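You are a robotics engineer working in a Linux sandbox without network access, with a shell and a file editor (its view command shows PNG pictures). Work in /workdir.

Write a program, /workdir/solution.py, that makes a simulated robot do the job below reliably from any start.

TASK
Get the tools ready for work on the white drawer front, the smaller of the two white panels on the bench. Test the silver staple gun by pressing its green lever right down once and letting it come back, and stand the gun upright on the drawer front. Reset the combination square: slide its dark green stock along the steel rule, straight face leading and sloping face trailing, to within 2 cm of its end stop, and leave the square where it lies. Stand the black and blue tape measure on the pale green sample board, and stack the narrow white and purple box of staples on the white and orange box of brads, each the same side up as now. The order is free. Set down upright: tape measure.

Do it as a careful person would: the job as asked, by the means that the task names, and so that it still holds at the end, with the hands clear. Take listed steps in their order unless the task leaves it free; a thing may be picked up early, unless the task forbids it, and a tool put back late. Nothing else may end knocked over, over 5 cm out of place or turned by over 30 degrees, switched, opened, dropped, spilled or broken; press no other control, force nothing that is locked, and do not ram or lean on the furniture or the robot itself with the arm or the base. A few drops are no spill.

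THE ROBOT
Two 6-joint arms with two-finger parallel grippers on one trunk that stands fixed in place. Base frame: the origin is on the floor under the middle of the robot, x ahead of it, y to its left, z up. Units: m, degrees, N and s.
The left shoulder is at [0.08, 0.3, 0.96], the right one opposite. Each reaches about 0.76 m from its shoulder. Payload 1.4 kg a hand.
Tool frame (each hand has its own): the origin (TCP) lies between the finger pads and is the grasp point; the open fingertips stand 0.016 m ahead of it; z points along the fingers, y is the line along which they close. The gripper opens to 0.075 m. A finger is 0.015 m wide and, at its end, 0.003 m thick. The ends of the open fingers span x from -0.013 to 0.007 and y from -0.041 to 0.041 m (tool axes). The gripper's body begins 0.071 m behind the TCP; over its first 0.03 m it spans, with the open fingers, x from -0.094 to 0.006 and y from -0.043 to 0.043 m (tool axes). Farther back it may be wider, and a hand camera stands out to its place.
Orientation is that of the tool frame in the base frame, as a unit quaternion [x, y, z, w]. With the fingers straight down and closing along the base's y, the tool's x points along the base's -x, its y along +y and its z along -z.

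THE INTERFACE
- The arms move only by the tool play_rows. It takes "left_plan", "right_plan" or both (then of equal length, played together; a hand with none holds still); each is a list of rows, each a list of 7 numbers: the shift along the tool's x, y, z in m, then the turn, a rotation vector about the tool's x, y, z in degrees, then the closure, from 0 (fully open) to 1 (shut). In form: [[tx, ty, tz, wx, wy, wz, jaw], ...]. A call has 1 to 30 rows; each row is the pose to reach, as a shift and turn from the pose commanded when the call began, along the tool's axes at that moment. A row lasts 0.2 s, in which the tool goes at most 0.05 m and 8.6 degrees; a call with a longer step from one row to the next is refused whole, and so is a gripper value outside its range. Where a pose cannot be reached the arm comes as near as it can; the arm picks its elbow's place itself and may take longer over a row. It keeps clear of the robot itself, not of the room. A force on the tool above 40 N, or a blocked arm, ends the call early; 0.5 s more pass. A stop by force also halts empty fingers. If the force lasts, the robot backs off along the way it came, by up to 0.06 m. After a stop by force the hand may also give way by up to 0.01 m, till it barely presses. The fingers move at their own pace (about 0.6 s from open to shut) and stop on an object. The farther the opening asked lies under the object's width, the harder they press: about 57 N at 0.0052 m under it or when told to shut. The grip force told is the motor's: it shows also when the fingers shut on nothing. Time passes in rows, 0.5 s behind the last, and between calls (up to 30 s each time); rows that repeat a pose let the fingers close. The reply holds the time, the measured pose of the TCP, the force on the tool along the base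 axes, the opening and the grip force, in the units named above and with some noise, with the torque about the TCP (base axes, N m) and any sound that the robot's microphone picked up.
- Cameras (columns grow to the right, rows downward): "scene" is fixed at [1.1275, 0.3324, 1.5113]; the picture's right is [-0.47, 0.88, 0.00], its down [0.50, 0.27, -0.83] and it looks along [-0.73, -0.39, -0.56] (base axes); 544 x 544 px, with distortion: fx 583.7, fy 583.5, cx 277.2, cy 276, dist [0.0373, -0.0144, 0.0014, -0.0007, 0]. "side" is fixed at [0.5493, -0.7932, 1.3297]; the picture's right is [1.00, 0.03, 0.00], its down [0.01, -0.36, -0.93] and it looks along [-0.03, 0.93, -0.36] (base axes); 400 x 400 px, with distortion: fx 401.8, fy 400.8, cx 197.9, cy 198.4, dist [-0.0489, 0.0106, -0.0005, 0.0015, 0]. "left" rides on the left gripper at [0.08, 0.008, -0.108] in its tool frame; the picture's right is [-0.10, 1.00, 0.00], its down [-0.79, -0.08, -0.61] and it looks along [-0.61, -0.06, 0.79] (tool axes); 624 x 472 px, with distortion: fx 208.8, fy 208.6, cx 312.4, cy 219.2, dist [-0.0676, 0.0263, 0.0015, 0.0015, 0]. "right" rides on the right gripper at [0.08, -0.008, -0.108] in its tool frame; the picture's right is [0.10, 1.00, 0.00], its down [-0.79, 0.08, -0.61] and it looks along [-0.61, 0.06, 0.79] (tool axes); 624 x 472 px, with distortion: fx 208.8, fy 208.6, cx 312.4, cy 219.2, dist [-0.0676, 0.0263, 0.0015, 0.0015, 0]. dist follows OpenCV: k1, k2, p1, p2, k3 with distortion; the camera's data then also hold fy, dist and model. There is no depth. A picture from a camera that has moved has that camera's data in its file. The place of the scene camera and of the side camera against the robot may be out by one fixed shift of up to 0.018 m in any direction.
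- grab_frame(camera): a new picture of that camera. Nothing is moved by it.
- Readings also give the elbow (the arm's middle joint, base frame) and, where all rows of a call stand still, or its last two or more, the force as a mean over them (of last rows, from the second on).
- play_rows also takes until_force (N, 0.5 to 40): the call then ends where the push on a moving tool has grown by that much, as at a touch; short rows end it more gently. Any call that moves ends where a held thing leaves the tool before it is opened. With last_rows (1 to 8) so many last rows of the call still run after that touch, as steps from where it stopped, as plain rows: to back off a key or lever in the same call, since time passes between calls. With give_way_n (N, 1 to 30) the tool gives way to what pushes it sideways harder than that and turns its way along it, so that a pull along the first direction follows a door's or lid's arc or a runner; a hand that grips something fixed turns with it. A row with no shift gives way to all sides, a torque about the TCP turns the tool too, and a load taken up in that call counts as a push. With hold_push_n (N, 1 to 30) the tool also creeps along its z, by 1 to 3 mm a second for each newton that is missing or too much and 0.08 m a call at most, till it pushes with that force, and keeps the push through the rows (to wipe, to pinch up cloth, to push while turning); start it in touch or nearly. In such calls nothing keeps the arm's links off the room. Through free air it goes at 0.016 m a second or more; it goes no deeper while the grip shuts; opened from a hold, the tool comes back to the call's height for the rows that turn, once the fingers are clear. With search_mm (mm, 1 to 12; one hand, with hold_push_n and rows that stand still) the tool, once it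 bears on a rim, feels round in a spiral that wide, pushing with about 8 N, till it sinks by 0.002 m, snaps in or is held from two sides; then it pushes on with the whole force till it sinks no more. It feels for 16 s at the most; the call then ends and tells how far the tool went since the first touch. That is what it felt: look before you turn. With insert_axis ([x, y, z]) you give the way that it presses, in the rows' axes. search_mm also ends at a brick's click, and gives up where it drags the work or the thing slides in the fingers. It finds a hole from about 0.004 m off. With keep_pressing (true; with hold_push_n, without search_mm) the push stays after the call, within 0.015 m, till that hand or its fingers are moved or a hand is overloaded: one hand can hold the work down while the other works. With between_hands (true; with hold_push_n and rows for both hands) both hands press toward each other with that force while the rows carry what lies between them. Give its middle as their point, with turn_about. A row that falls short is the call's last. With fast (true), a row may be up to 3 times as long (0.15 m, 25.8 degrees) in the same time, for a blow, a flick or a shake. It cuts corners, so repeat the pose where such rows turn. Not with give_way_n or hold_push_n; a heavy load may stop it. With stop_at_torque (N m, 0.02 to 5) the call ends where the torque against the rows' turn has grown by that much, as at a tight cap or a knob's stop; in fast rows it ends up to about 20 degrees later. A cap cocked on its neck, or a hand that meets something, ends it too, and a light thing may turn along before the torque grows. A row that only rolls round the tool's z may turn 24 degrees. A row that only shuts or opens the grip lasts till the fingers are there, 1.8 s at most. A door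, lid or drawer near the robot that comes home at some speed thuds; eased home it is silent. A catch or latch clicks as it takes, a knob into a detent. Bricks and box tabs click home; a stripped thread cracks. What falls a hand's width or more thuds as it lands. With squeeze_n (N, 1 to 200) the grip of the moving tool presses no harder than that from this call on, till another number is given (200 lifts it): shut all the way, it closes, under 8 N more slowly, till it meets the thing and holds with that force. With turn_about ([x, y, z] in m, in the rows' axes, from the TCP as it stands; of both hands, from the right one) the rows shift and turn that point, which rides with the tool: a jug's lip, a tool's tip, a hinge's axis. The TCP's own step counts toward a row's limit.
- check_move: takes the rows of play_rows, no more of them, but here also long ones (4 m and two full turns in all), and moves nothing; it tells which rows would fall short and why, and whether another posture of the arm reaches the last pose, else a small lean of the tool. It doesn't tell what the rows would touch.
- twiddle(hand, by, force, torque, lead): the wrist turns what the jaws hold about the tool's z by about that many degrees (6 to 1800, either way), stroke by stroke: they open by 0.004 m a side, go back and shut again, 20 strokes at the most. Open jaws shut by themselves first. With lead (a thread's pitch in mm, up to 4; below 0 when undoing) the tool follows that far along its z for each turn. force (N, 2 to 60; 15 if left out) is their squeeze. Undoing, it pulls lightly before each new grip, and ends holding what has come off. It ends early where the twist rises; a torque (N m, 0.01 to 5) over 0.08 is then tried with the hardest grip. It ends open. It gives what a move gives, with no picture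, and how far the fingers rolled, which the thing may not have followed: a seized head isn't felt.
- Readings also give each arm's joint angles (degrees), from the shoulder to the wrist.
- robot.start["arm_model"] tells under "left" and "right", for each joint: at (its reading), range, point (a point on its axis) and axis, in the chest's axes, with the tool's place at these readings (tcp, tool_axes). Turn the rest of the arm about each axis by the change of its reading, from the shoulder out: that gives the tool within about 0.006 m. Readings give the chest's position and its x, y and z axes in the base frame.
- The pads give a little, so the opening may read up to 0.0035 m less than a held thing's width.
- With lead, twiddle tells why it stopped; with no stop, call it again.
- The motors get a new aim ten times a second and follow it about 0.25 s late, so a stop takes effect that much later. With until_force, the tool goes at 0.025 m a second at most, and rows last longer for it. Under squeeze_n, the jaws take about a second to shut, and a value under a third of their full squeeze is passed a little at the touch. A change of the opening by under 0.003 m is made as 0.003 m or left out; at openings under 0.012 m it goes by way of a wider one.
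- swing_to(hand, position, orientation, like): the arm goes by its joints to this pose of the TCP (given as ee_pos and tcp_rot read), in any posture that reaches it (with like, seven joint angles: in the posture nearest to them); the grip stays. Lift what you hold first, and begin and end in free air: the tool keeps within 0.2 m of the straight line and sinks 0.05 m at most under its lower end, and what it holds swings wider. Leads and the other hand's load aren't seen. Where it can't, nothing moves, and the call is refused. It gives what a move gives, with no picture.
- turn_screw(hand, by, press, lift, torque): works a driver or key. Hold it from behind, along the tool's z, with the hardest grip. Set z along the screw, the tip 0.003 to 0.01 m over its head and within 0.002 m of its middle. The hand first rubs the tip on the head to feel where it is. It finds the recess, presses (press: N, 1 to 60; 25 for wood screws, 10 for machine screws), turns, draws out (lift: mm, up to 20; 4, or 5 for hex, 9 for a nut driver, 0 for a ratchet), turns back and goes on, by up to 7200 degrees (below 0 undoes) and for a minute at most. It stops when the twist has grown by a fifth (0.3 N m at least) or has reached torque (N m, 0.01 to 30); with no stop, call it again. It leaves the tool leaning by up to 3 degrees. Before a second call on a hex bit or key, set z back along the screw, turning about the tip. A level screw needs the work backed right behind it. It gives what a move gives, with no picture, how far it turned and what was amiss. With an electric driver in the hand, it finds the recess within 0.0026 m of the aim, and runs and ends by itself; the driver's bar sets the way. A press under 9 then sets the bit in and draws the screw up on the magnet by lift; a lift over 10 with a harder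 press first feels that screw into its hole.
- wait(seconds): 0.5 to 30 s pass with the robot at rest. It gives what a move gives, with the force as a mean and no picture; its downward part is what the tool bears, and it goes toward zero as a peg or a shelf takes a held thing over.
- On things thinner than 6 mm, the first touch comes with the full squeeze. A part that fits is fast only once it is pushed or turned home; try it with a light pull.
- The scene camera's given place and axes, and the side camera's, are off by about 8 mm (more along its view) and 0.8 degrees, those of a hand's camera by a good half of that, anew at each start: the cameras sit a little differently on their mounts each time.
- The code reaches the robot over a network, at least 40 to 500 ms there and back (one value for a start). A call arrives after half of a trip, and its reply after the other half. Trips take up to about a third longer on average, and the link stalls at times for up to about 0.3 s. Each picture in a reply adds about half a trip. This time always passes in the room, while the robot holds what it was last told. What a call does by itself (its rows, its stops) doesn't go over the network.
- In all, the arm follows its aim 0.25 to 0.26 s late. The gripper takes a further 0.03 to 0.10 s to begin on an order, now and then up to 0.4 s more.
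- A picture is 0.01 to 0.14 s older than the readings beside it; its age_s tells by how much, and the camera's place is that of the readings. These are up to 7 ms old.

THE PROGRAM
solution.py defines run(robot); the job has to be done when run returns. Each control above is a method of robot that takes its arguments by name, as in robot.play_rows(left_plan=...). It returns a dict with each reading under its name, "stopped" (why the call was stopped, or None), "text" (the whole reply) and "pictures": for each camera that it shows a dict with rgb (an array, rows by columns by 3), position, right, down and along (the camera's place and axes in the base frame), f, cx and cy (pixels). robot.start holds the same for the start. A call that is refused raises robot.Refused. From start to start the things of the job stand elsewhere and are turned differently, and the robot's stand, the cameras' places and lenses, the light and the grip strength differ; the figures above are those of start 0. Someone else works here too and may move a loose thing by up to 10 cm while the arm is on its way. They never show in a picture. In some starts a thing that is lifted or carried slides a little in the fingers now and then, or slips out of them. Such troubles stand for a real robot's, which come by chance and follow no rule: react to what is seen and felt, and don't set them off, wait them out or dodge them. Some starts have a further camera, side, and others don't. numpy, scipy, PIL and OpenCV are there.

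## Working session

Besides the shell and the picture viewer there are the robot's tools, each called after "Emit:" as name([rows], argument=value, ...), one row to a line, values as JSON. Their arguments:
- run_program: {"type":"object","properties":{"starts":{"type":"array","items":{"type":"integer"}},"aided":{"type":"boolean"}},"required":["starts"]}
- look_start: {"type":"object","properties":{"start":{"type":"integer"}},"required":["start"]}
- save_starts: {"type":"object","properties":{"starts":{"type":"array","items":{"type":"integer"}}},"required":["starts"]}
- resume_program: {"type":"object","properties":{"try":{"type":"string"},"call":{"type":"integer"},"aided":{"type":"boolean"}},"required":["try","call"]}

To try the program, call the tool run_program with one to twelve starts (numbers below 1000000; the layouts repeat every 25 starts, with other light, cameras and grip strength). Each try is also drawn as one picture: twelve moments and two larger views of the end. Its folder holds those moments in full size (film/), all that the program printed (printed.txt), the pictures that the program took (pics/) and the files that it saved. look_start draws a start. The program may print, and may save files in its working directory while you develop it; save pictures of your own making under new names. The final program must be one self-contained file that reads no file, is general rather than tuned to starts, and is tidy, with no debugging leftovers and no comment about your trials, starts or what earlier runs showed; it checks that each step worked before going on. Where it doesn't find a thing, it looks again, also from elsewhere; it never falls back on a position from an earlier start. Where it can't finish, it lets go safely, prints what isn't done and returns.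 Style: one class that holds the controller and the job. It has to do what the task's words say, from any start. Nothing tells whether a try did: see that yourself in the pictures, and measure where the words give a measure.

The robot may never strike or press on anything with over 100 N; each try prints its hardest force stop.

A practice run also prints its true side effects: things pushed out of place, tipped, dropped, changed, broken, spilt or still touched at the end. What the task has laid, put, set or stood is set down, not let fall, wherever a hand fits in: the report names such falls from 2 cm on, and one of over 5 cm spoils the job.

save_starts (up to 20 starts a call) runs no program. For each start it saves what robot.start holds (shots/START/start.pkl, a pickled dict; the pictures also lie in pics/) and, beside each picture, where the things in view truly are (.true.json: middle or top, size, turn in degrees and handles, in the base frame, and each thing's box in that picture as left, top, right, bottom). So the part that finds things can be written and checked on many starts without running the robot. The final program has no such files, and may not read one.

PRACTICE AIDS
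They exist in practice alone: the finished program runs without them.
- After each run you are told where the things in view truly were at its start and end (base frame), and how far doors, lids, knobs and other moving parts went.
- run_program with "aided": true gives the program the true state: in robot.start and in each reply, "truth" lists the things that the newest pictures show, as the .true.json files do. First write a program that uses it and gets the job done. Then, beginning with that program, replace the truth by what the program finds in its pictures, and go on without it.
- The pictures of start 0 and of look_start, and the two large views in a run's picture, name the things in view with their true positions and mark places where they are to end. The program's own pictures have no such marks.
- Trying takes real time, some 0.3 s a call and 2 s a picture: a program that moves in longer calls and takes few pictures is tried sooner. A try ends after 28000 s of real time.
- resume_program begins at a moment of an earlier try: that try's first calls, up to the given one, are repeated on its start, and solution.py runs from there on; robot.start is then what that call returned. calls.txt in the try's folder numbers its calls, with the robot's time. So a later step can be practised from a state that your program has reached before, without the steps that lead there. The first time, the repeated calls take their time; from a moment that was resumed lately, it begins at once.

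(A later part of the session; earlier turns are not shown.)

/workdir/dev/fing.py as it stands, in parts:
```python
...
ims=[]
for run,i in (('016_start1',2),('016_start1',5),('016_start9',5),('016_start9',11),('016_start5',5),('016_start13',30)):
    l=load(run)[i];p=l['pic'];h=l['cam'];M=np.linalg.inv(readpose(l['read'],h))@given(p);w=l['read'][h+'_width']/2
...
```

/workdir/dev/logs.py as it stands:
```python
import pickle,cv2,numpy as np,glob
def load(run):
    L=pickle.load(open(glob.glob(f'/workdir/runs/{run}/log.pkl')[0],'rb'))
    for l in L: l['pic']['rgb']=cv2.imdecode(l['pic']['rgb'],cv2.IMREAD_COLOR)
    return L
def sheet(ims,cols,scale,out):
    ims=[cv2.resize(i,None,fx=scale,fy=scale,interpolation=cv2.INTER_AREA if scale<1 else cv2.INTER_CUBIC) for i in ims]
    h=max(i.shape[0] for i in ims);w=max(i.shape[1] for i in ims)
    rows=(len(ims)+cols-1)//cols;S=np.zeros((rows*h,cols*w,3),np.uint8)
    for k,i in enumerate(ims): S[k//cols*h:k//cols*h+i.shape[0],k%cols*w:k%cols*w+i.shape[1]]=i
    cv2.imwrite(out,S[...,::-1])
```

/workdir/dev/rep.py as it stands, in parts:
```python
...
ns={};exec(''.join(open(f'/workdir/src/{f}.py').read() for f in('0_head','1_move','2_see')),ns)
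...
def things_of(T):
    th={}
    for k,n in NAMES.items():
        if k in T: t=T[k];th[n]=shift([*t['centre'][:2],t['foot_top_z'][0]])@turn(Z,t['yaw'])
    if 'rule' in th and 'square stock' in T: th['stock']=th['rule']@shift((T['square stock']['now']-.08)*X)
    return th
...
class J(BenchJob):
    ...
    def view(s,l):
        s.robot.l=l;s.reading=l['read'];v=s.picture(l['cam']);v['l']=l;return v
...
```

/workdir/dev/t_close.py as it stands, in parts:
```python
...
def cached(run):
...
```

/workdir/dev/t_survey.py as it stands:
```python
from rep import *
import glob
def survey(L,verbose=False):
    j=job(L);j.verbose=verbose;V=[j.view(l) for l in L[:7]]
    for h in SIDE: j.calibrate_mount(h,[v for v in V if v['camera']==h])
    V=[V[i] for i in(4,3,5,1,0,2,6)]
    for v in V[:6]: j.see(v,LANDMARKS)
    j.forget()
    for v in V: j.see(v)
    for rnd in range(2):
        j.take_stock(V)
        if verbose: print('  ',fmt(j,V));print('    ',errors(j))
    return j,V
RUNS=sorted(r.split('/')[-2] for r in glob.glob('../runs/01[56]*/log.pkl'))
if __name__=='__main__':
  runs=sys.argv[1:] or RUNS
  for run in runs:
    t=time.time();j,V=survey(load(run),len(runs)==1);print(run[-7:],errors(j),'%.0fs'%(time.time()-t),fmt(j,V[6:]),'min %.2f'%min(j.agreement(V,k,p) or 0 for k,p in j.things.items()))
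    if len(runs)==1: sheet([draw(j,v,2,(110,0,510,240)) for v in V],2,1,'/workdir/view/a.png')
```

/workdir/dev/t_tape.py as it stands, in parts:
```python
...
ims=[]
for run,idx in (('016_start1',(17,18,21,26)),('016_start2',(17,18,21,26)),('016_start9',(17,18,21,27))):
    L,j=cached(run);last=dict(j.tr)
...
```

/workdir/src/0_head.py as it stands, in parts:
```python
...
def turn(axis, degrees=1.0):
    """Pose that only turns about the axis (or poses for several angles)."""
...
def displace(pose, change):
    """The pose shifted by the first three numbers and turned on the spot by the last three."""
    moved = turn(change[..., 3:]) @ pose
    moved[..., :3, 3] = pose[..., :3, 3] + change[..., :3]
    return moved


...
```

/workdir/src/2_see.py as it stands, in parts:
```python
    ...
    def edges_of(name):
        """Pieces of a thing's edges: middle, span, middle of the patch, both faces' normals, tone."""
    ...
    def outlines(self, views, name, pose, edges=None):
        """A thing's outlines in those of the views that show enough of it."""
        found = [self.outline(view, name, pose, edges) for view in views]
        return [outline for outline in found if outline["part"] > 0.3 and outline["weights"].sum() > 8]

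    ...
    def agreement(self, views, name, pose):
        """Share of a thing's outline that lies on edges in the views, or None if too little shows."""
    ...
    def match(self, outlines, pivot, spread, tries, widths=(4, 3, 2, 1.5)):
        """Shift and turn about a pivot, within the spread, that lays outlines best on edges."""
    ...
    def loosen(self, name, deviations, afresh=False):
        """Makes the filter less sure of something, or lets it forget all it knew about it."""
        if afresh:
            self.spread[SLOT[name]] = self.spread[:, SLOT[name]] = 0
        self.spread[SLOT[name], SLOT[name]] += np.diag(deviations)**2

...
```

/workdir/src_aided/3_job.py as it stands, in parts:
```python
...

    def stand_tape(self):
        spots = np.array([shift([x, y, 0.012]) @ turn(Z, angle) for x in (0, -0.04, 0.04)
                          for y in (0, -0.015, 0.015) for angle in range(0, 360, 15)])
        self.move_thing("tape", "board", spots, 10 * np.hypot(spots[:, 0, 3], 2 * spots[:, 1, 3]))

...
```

View /workdir/view/a.png

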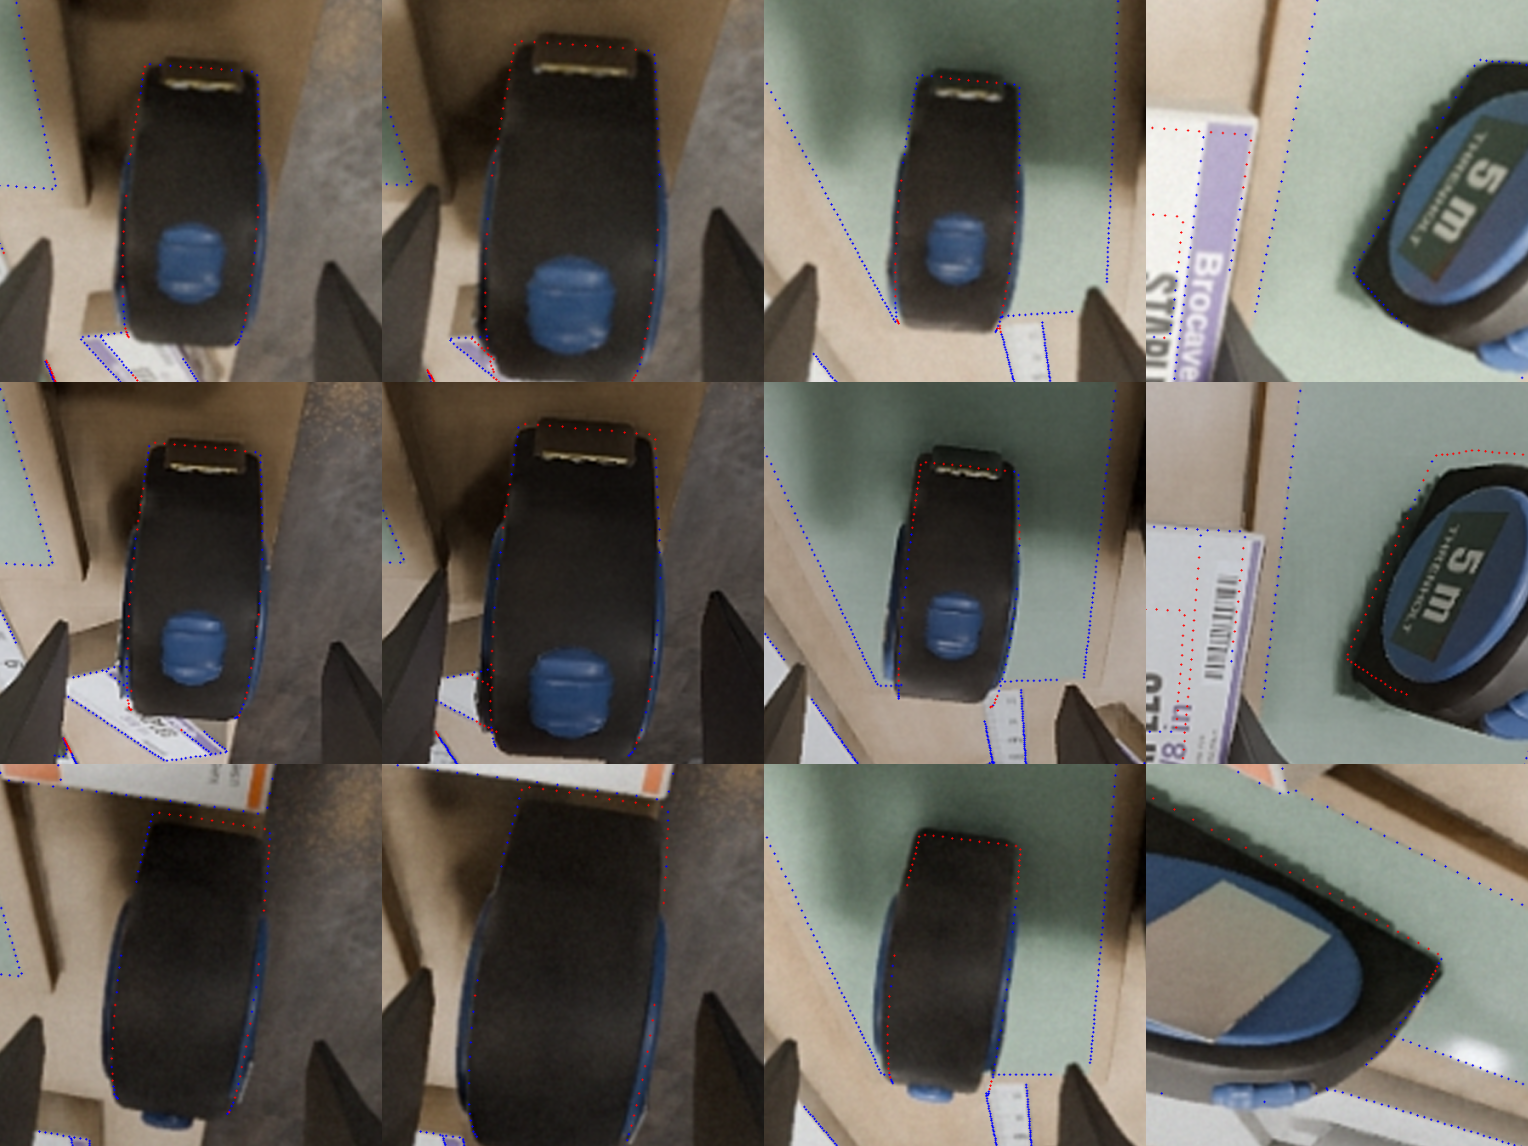

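```bash
cd /workdir/dev; cat > t_tape2.py <<'E'
from t_close import *
import rep
def model(w,r,wd,cx=0,front=-35,back=33,top=33):
    return [("dark",[(33*np.cos(a),y,33+top*np.sin(a)) for y in(-w,w) for a in np.linspace(0,np.pi,13)]+[*product((front,back),(-w,w),(0,20))]+([(cx+r*np.cos(a),y,33+r*np.sin(a)) for y in(-wd,wd) for a in np.linspace(0,2*np.pi,13)[:-1]] if r else []))]
data=[]
for run in ('016_start1','016_start2','016_start9','016_start13','016_start18','016_start19','016_start3','015_start0'):
    L,j=cached(run);last=dict(j.tr);VV=[]
    for i,l in list(enumerate(L))[7:]:
        if l['cam']=='scene': continue
        tr=things_of(l['truth']);held=[h[0] for h in l['held'].values() if h]
        for n in held: j.things.pop(n,None)
        for n in tr:
            if n in held: continue
            if n not in j.things or np.linalg.norm((tr[n]-last[n])[:3,3])>0.012 or n=='tape':
                j.things[n]=j.things['brads']@np.linalg.inv(tr['brads'])@tr[n]
                j.loosen(n,[.003,.003,.0003,.1,.1,1],True);last[n]=tr[n]
        j.lost={'tape'};v=j.view(l);j.see(v);j.lost=set()
        if 'tape' in j.things and l['tag'].startswith(('stand_tape','stack')) and j.agreement([v],'tape',j.things['tape']) is not None: data.append((j,v,dict(j.things)))
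print(len(data))
for name,m in dict(old=model(16,0,0),a=model(15,24,17),b=model(15,26,16.7),c=model(15.3,25,17.2),d=model(15,25,17,front=-34,back=32),e=model(15,25,17,front=-33,back=33),f=model(14.5,25,17,front=-33,back=33)).items():
    ns['PATCHES']['tape']=m;E=J.edges_of('tape');res=[]
    for j,v,th in data:
        j.edges['tape']=E;j.things=th;row=[]
        for flip in(0,180):
            p0=th['tape']@turn(Z,flip)
            o=j.outlines([v],'tape',p0)
            if not o: row+=[np.nan]*3;continue
            p=displace(p0,j.match(o,p0[:3,3],np.diag([.002,.002,.0003,.1,.1,2])**2,300,(3,2,1.5,1)))
            row+=[j.agreement([v],'tape',p) or 0,*(np.linalg.inv(p0)@p)[:2,3]*1000]
        res.append(row)
    res=np.array(res);print(name,len(E),'agree',np.round(100*np.nanpercentile(res[:,0],[5,25,50,75])),'flipped',np.round(100*np.nanpercentile(res[:,3],[5,25,50,75])),'rms',np.sqrt(np.nanmean(res[:,[1,2,4,5]]**2,0)))
E
python3 t_tape2.py
```

```text
61
old 327 agree [57. 71. 81. 88.] flipped [61. 73. 84. 91.] rms [2.8 1.4 2.4 1.3]
a 608 agree [59. 79. 86. 95.] flipped [63. 77. 86. 97.] rms [3.4 1.5 2.8 1.5]
b 592 agree [59. 77. 87. 94.] flipped [57. 73. 87. 97.] rms [3.4 1.4 2.8 1.4]
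c 606 agree [61. 74. 84. 93.] flipped [61. 73. 86. 93.] rms [3.2 1.7 2.6 1.5]
d 600 agree [63. 70. 82. 98.] flipped [60. 75. 83. 93.] rms [4.1 1.6 4.  1.4]
e 588 agree [56. 70. 86. 94.] flipped [57. 75. 85. 96.] rms [4.  1.2 3.7 1.4]
f 684 agree [47. 66. 83. 93.] flipped [34. 75. 85. 93.] rms [4.6 1.3 4.1 1.4]
```

```bash
cd /workdir/runs; for r in 016_start3 016_start4 016_start19 016_start20 015_start7 016_start8 016_start2 016_start5; do echo $r; grep -A12 "^test_gun" $r/notes.txt | grep "pinch\|press 2[6-9]\|TEXT\|tested" | cut -c1-200; done; grep -h TEXT 01[56]*/notes.txt | cut -c1-220 | sort | uniq | head -40
```

```text
016_start3
  pinch 16   err [ 2.9  0.4 -0.3] dq [ 0.1 -0.   0.3 -0.8 -0.   0.7] defl [ 0.1 -0.   0.3 -0.8 -0.   0.7] Fz -0.9 w 0.0228 [0.579, -0.2, 0.942] -89.0 2 -0.0 
  tested     err [ 1.1 -0.4 -6.3] dq [-0.1  0.5  0.5 -0.3  0.2  0.3] defl [ 0.1 -0.2  1.  -0.6 -0.1  0.3] Fz -3.1 w 0.0597 [0.581, -0.198, 0.942] -89.0 0 -0.0 
016_start4
016_start19
  pinch 16   err [4.4 0.3 2.1] dq [-0.   0.6 -1.4  0.1  0.3  1.2] defl [-0.   0.2 -0.5 -0.3  0.3  1.2] Fz 0.0 w 0.0227 [0.579, -0.2, 0.943] -87.0 4 -0.0 
  press 26.0 drop 44.1 err [-4.3  2.4 -2.6] dq [-0.   0.6 -0.6  1.6  0.7 -0.4] defl [-2.2 -8.7 -6.  -8.2  6.   0.8] Fz 25.4 w 0.0225 [0.578, -0.198, 0.943] -88.0 5 16.4 
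TEXT 58.7 [] heard: thud
  press 27.0 drop 50.1 err [-4.5  2.7 -4. ] dq [ 0.1  0.4  0.1  1.   0.5 -0.4] defl [-2.4 -9.7 -5.6 -9.1  6.3  0.8] Fz 27.0 w 0.0225 [0.578, -0.197, 0.943] -88.0 5 18.0 heard: thud
  tested     err [ 1.5 -0.8 -2.4] dq [-0.1  0.6 -0.4  0.1  0.2  0.2] defl [ 0.   0.8 -0.   0.  -0.1  0.2] Fz 3.1 w 0.0597 [0.582, -0.197, 0.942] -88.0 0 -0.0 
016_start20
  pinch 16   err [ 1.1  0.4 -1. ] dq [ 0.   0.4 -0.4  0.1  0.1  0.4] defl [ 0.   0.4 -0.4  0.1  0.1  0.4] Fz 0.2 w 0.0228 [0.579, -0.15, 0.942] -89.0 2 -0.0 
  press 26.0 drop 43.0 err [-5.1  1.8 -3. ] dq [-0.1 -0.1  0.8  0.6  0.9  0.4] defl [-2.2 -8.7 -5.5 -8.9  5.3  1.3] Fz 22.2 w 0.0228 [0.578, -0.148, 0.942] -90.0 3 16.1 
TEXT 54.5 [] heard: thud
  press 27.0 drop 47.5 err [-5.3  2.1 -2.5] dq [ 0.2 -0.1  0.5  0.9  0.2  0.4] defl [-2.3 -9.1 -6.1 -9.   5.1  1.4] Fz 25.3 w 0.0228 [0.578, -0.148, 0.942] -90.0 3 17.4 heard: thud
  tested     err [-0.   0.4 -4. ] dq [-0.   0.3  0.2  0.   0.2  0.2] defl [-0.   1.  -0.2  0.3 -0.1  0. ] Fz -1.1 w 0.0598 [0.58, -0.147, 0.942] -90.0 0 -0.0 
015_start7
016_start8
  pinch 9    err [-2.2  0.2  1.2] dq [-0.  -0.2  0.1  0.4  0.2 -0.3] defl [ 0.1 -0.   0.3  0.2 -0.1 -0.1] Fz 2.1 w 0.022 [0.53, -0.15, 0.942] -90.0 0 -0.0 
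  press 26.0 drop 37.5 err [-5.   1.6 -0.6] dq [-0.3 -0.1  0.6  0.8  1.4  0.1] defl [-1.8 -7.5 -5.  -4.5  5.9  1.2] Fz 23.7 w 0.022 [0.53, -0.148, 0.942] -91.0 0 15.3 
  press 27.0 drop 40.3 err [-5.3  2.1 -0.8] dq [-0.2 -0.2  0.8  0.7  1.4  0.2] defl [-2.  -8.  -5.  -4.8  6.3  1.3] Fz 25.2 w 0.0217 [0.53, -0.148, 0.942] -91.0 0 16.1 
  press 28.0 drop 44.5 err [-5.4  2.2 -2.2] dq [-0.1  0.1  0.5  1.   1.   0.3] defl [-2.1 -8.1 -5.5 -4.6  6.3  1.5] Fz 25.0 w 0.022 [0.53, -0.148, 0.942] -91.0 0 16.8 
TEXT 64.7 [] heard: thud
  press 29.0 drop 47.5 err [-5.2  2.5 -1. ] dq [0.  0.2 0.  1.4 0.8 0.4] defl [-2.3 -8.6 -6.2 -4.4  6.6  1.7] Fz 27.2 w 0.022 [0.53, -0.147, 0.942] -91.0 0 18.0 heard: thud
  tested     err [-0.2 -0.5 -0.3] dq [-0.1  0.3 -0.5  0.5  0.2 -0.1] defl [ 0.2  1.2 -0.8  0.6 -0.3  0.1] Fz 1.3 w 0.0602 [0.53, -0.147, 0.942] -91.0 0 -0.0 
016_start2
  pinch 9    err [-1.8  0.1 -1.3] dq [ 0.1 -0.5  1.1 -0.5 -0.1 -0.4] defl [-0.1 -1.1  0.6 -0.2  0.1 -0.6] Fz -0.3 w 0.0223 [0.53, -0.15, 0.942] -90.0 0 -0.0 
  press 26.0 drop 40.9 err [-9.9  2.5 -1.8] dq [-0.1 -0.2  0.9  1.5  1.1 -1.1] defl [-1.9 -7.9 -4.9 -3.6  5.8 -0.3] Fz 23.7 w 0.0216 [0.525, -0.148, 0.943] -91.0 7 16.9 
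TEXT 62.1 [] heard: thud
  press 27.0 drop 46.0 err [-9.8  3.2 -3.1] dq [ 0.1  0.1  0.5  1.7  0.7 -1.1] defl [-2.  -8.1 -5.5 -3.6  5.9 -0.2] Fz 25.5 w 0.0216 [0.525, -0.147, 0.943] -91.0 7 17.9 heard: thud
  press 28.0 drop 47.0 err [-9.5  2.9  1. ] dq [-0.1 -0.1  0.2  2.   1.4 -1.4] defl [-2.6 -9.  -6.  -3.4  7.1 -0.5] Fz 28.9 w 0.0216 [0.525, -0.146, 0.943] -91.0 6 18.0 
  press 29.0 drop 47.5 err [-9.5  3.5  1.5] dq [-0.2 -0.4  0.8  1.4  1.9 -1.4] defl [-2.8 -9.7 -5.6 -4.2  7.9 -0.4] Fz 29.8 w 0.022 [0.525, -0.146, 0.943] -91.0 6 18.0 
  tested     err [ 0.4  1.3 -3. ] dq [ 0.1  0.3  0.2 -0.1  0.   0.3] defl [ 0.2  0.9 -0.3  0.2 -0.2  0.2] Fz 4.0 w 0.0605 [0.533, -0.145, 0.942] -92.0 0 -0.0 
016_start5
  pinch 10   err [-0.5  0.5 -0.3] dq [ 0.1  0.1 -0.1  0.1 -0.2  0. ] defl [ 0.1  0.1 -0.1  0.1 -0.2  0. ] Fz 0.0 w 0.022 [0.53, -0.1, 0.942] -90.0 0 -0.0 
TEXT 53.1 [] heard: thud
  press 26.0 drop 47.5 err [-6.5  2.6 -1.5] dq [ 0.1 -0.1  0.6  0.8  0.8 -0.9] defl [-2.  -7.9 -5.4 -5.5  5.2  0.1] Fz 23.9 w 0.022 [0.53, -0.098, 0.942] -91.0 0 17.4 heard: thud
  press 27.0 drop 50.7 err [-6.8  2.8 -1.2] dq [ 0.3 -0.2  0.4  1.   0.2 -0.8] defl [-2.1 -8.3 -5.8 -5.6  5.   0.2] Fz 25.9 w 0.022 [0.53, -0.098, 0.942] -91.0 0 18.0 
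  press 28.0 drop 52.2 err [-7.4  2.8  0.5] dq [ 0.3 -0.5  0.6  1.   0.2 -1. ] defl [-2.3 -9.1 -5.8 -5.9  5.4  0.1] Fz 28.1 w 0.022 [0.53, -0.097, 0.942] -91.0 0 18.0 
  tested     err [ 0.2  0.7 -1.9] dq [0.  0.3 0.  0.  0.2 0. ] defl [-0.1  0.9 -0.4  0.3 -0.1 -0.2] Fz 2.4 w 0.0597 [0.53, -0.097, 0.942] -92.0 0 -0.0 
TEXT 139.1 ['stops so far: 1, the hardest at 40 N', 'stopped in row 6 (right hand): the force on the tool passed its limit at 40 N (the readings are from after the stop); the commanded pose is now the measured one'] 
TEXT 142.3 ['stops so far: 1, the hardest at 40 N'] 
TEXT 144.5 ['stops so far: 1, the hardest at 40 N'] 
TEXT 146.1 ['stops so far: 1, the hardest at 40 N'] 
TEXT 147.5 ['stops so far: 1, the hardest at 40 N'] 
TEXT 149.9 ['stops so far: 1, the hardest at 40 N'] 
TEXT 154.2 ['stops so far: 1, the hardest at 40 N'] 
TEXT 158.2 ['stops so far: 1, the hardest at 40 N'] 
TEXT 160.0 ['stops so far: 1, the hardest at 40 N'] 
TEXT 163.2 ['stops so far: 1, the hardest at 40 N'] 
TEXT 166.4 ['stops so far: 1, the hardest at 40 N'] 
TEXT 169.5 ['stops so far: 1, the hardest at 40 N'] 
TEXT 173.6 ['stops so far: 1, the hardest at 40 N'] 
TEXT 175.7 ['stops so far: 1, the hardest at 40 N'] 
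TEXT 177.4 ['stops so far: 1, the hardest at 40 N'] 
TEXT 180.6 ['stops so far: 1, the hardest at 40 N'] 
TEXT 183.7 ['stops so far: 1, the hardest at 40 N'] 
TEXT 185.2 ['stops so far: 1, the hardest at 40 N'] 
TEXT 186.8 ['stops so far: 1, the hardest at 40 N'] 
TEXT 191.3 ['stops so far: 1, the hardest at 40 N'] 
TEXT 193.0 ['stops so far: 1, the hardest at 40 N'] 
TEXT 195.0 ['stops so far: 1, the hardest at 40 N'] 
TEXT 196.9 ['stops so far: 1, the hardest at 40 N'] 
TEXT 198.9 ['stops so far: 1, the hardest at 40 N'] 
TEXT 202.4 ['stops so far: 1, the hardest at 40 N'] 
TEXT 205.8 ['stops so far: 1, the hardest at 40 N'] 
TEXT 244.5 ['stopped in row 13 (right hand): the held thing left the tool; the commanded pose is now the measured one'] 
TEXT 49.9 [] heard: thud
TEXT 50.6 [] heard: thud
TEXT 53.1 [] heard: thud
TEXT 54.5 [] heard: thud
TEXT 55.6 [] heard: thud
TEXT 58.2 [] heard: thud
TEXT 58.7 [] heard: thud
TEXT 61.6 [] heard: thud
TEXT 62.1 [] heard: thud
TEXT 64.7 [] heard: thudgrep: 016_start4/notes.txt: No such file or directory
grep: 015_start7/notes.txt: No such file or directory
```

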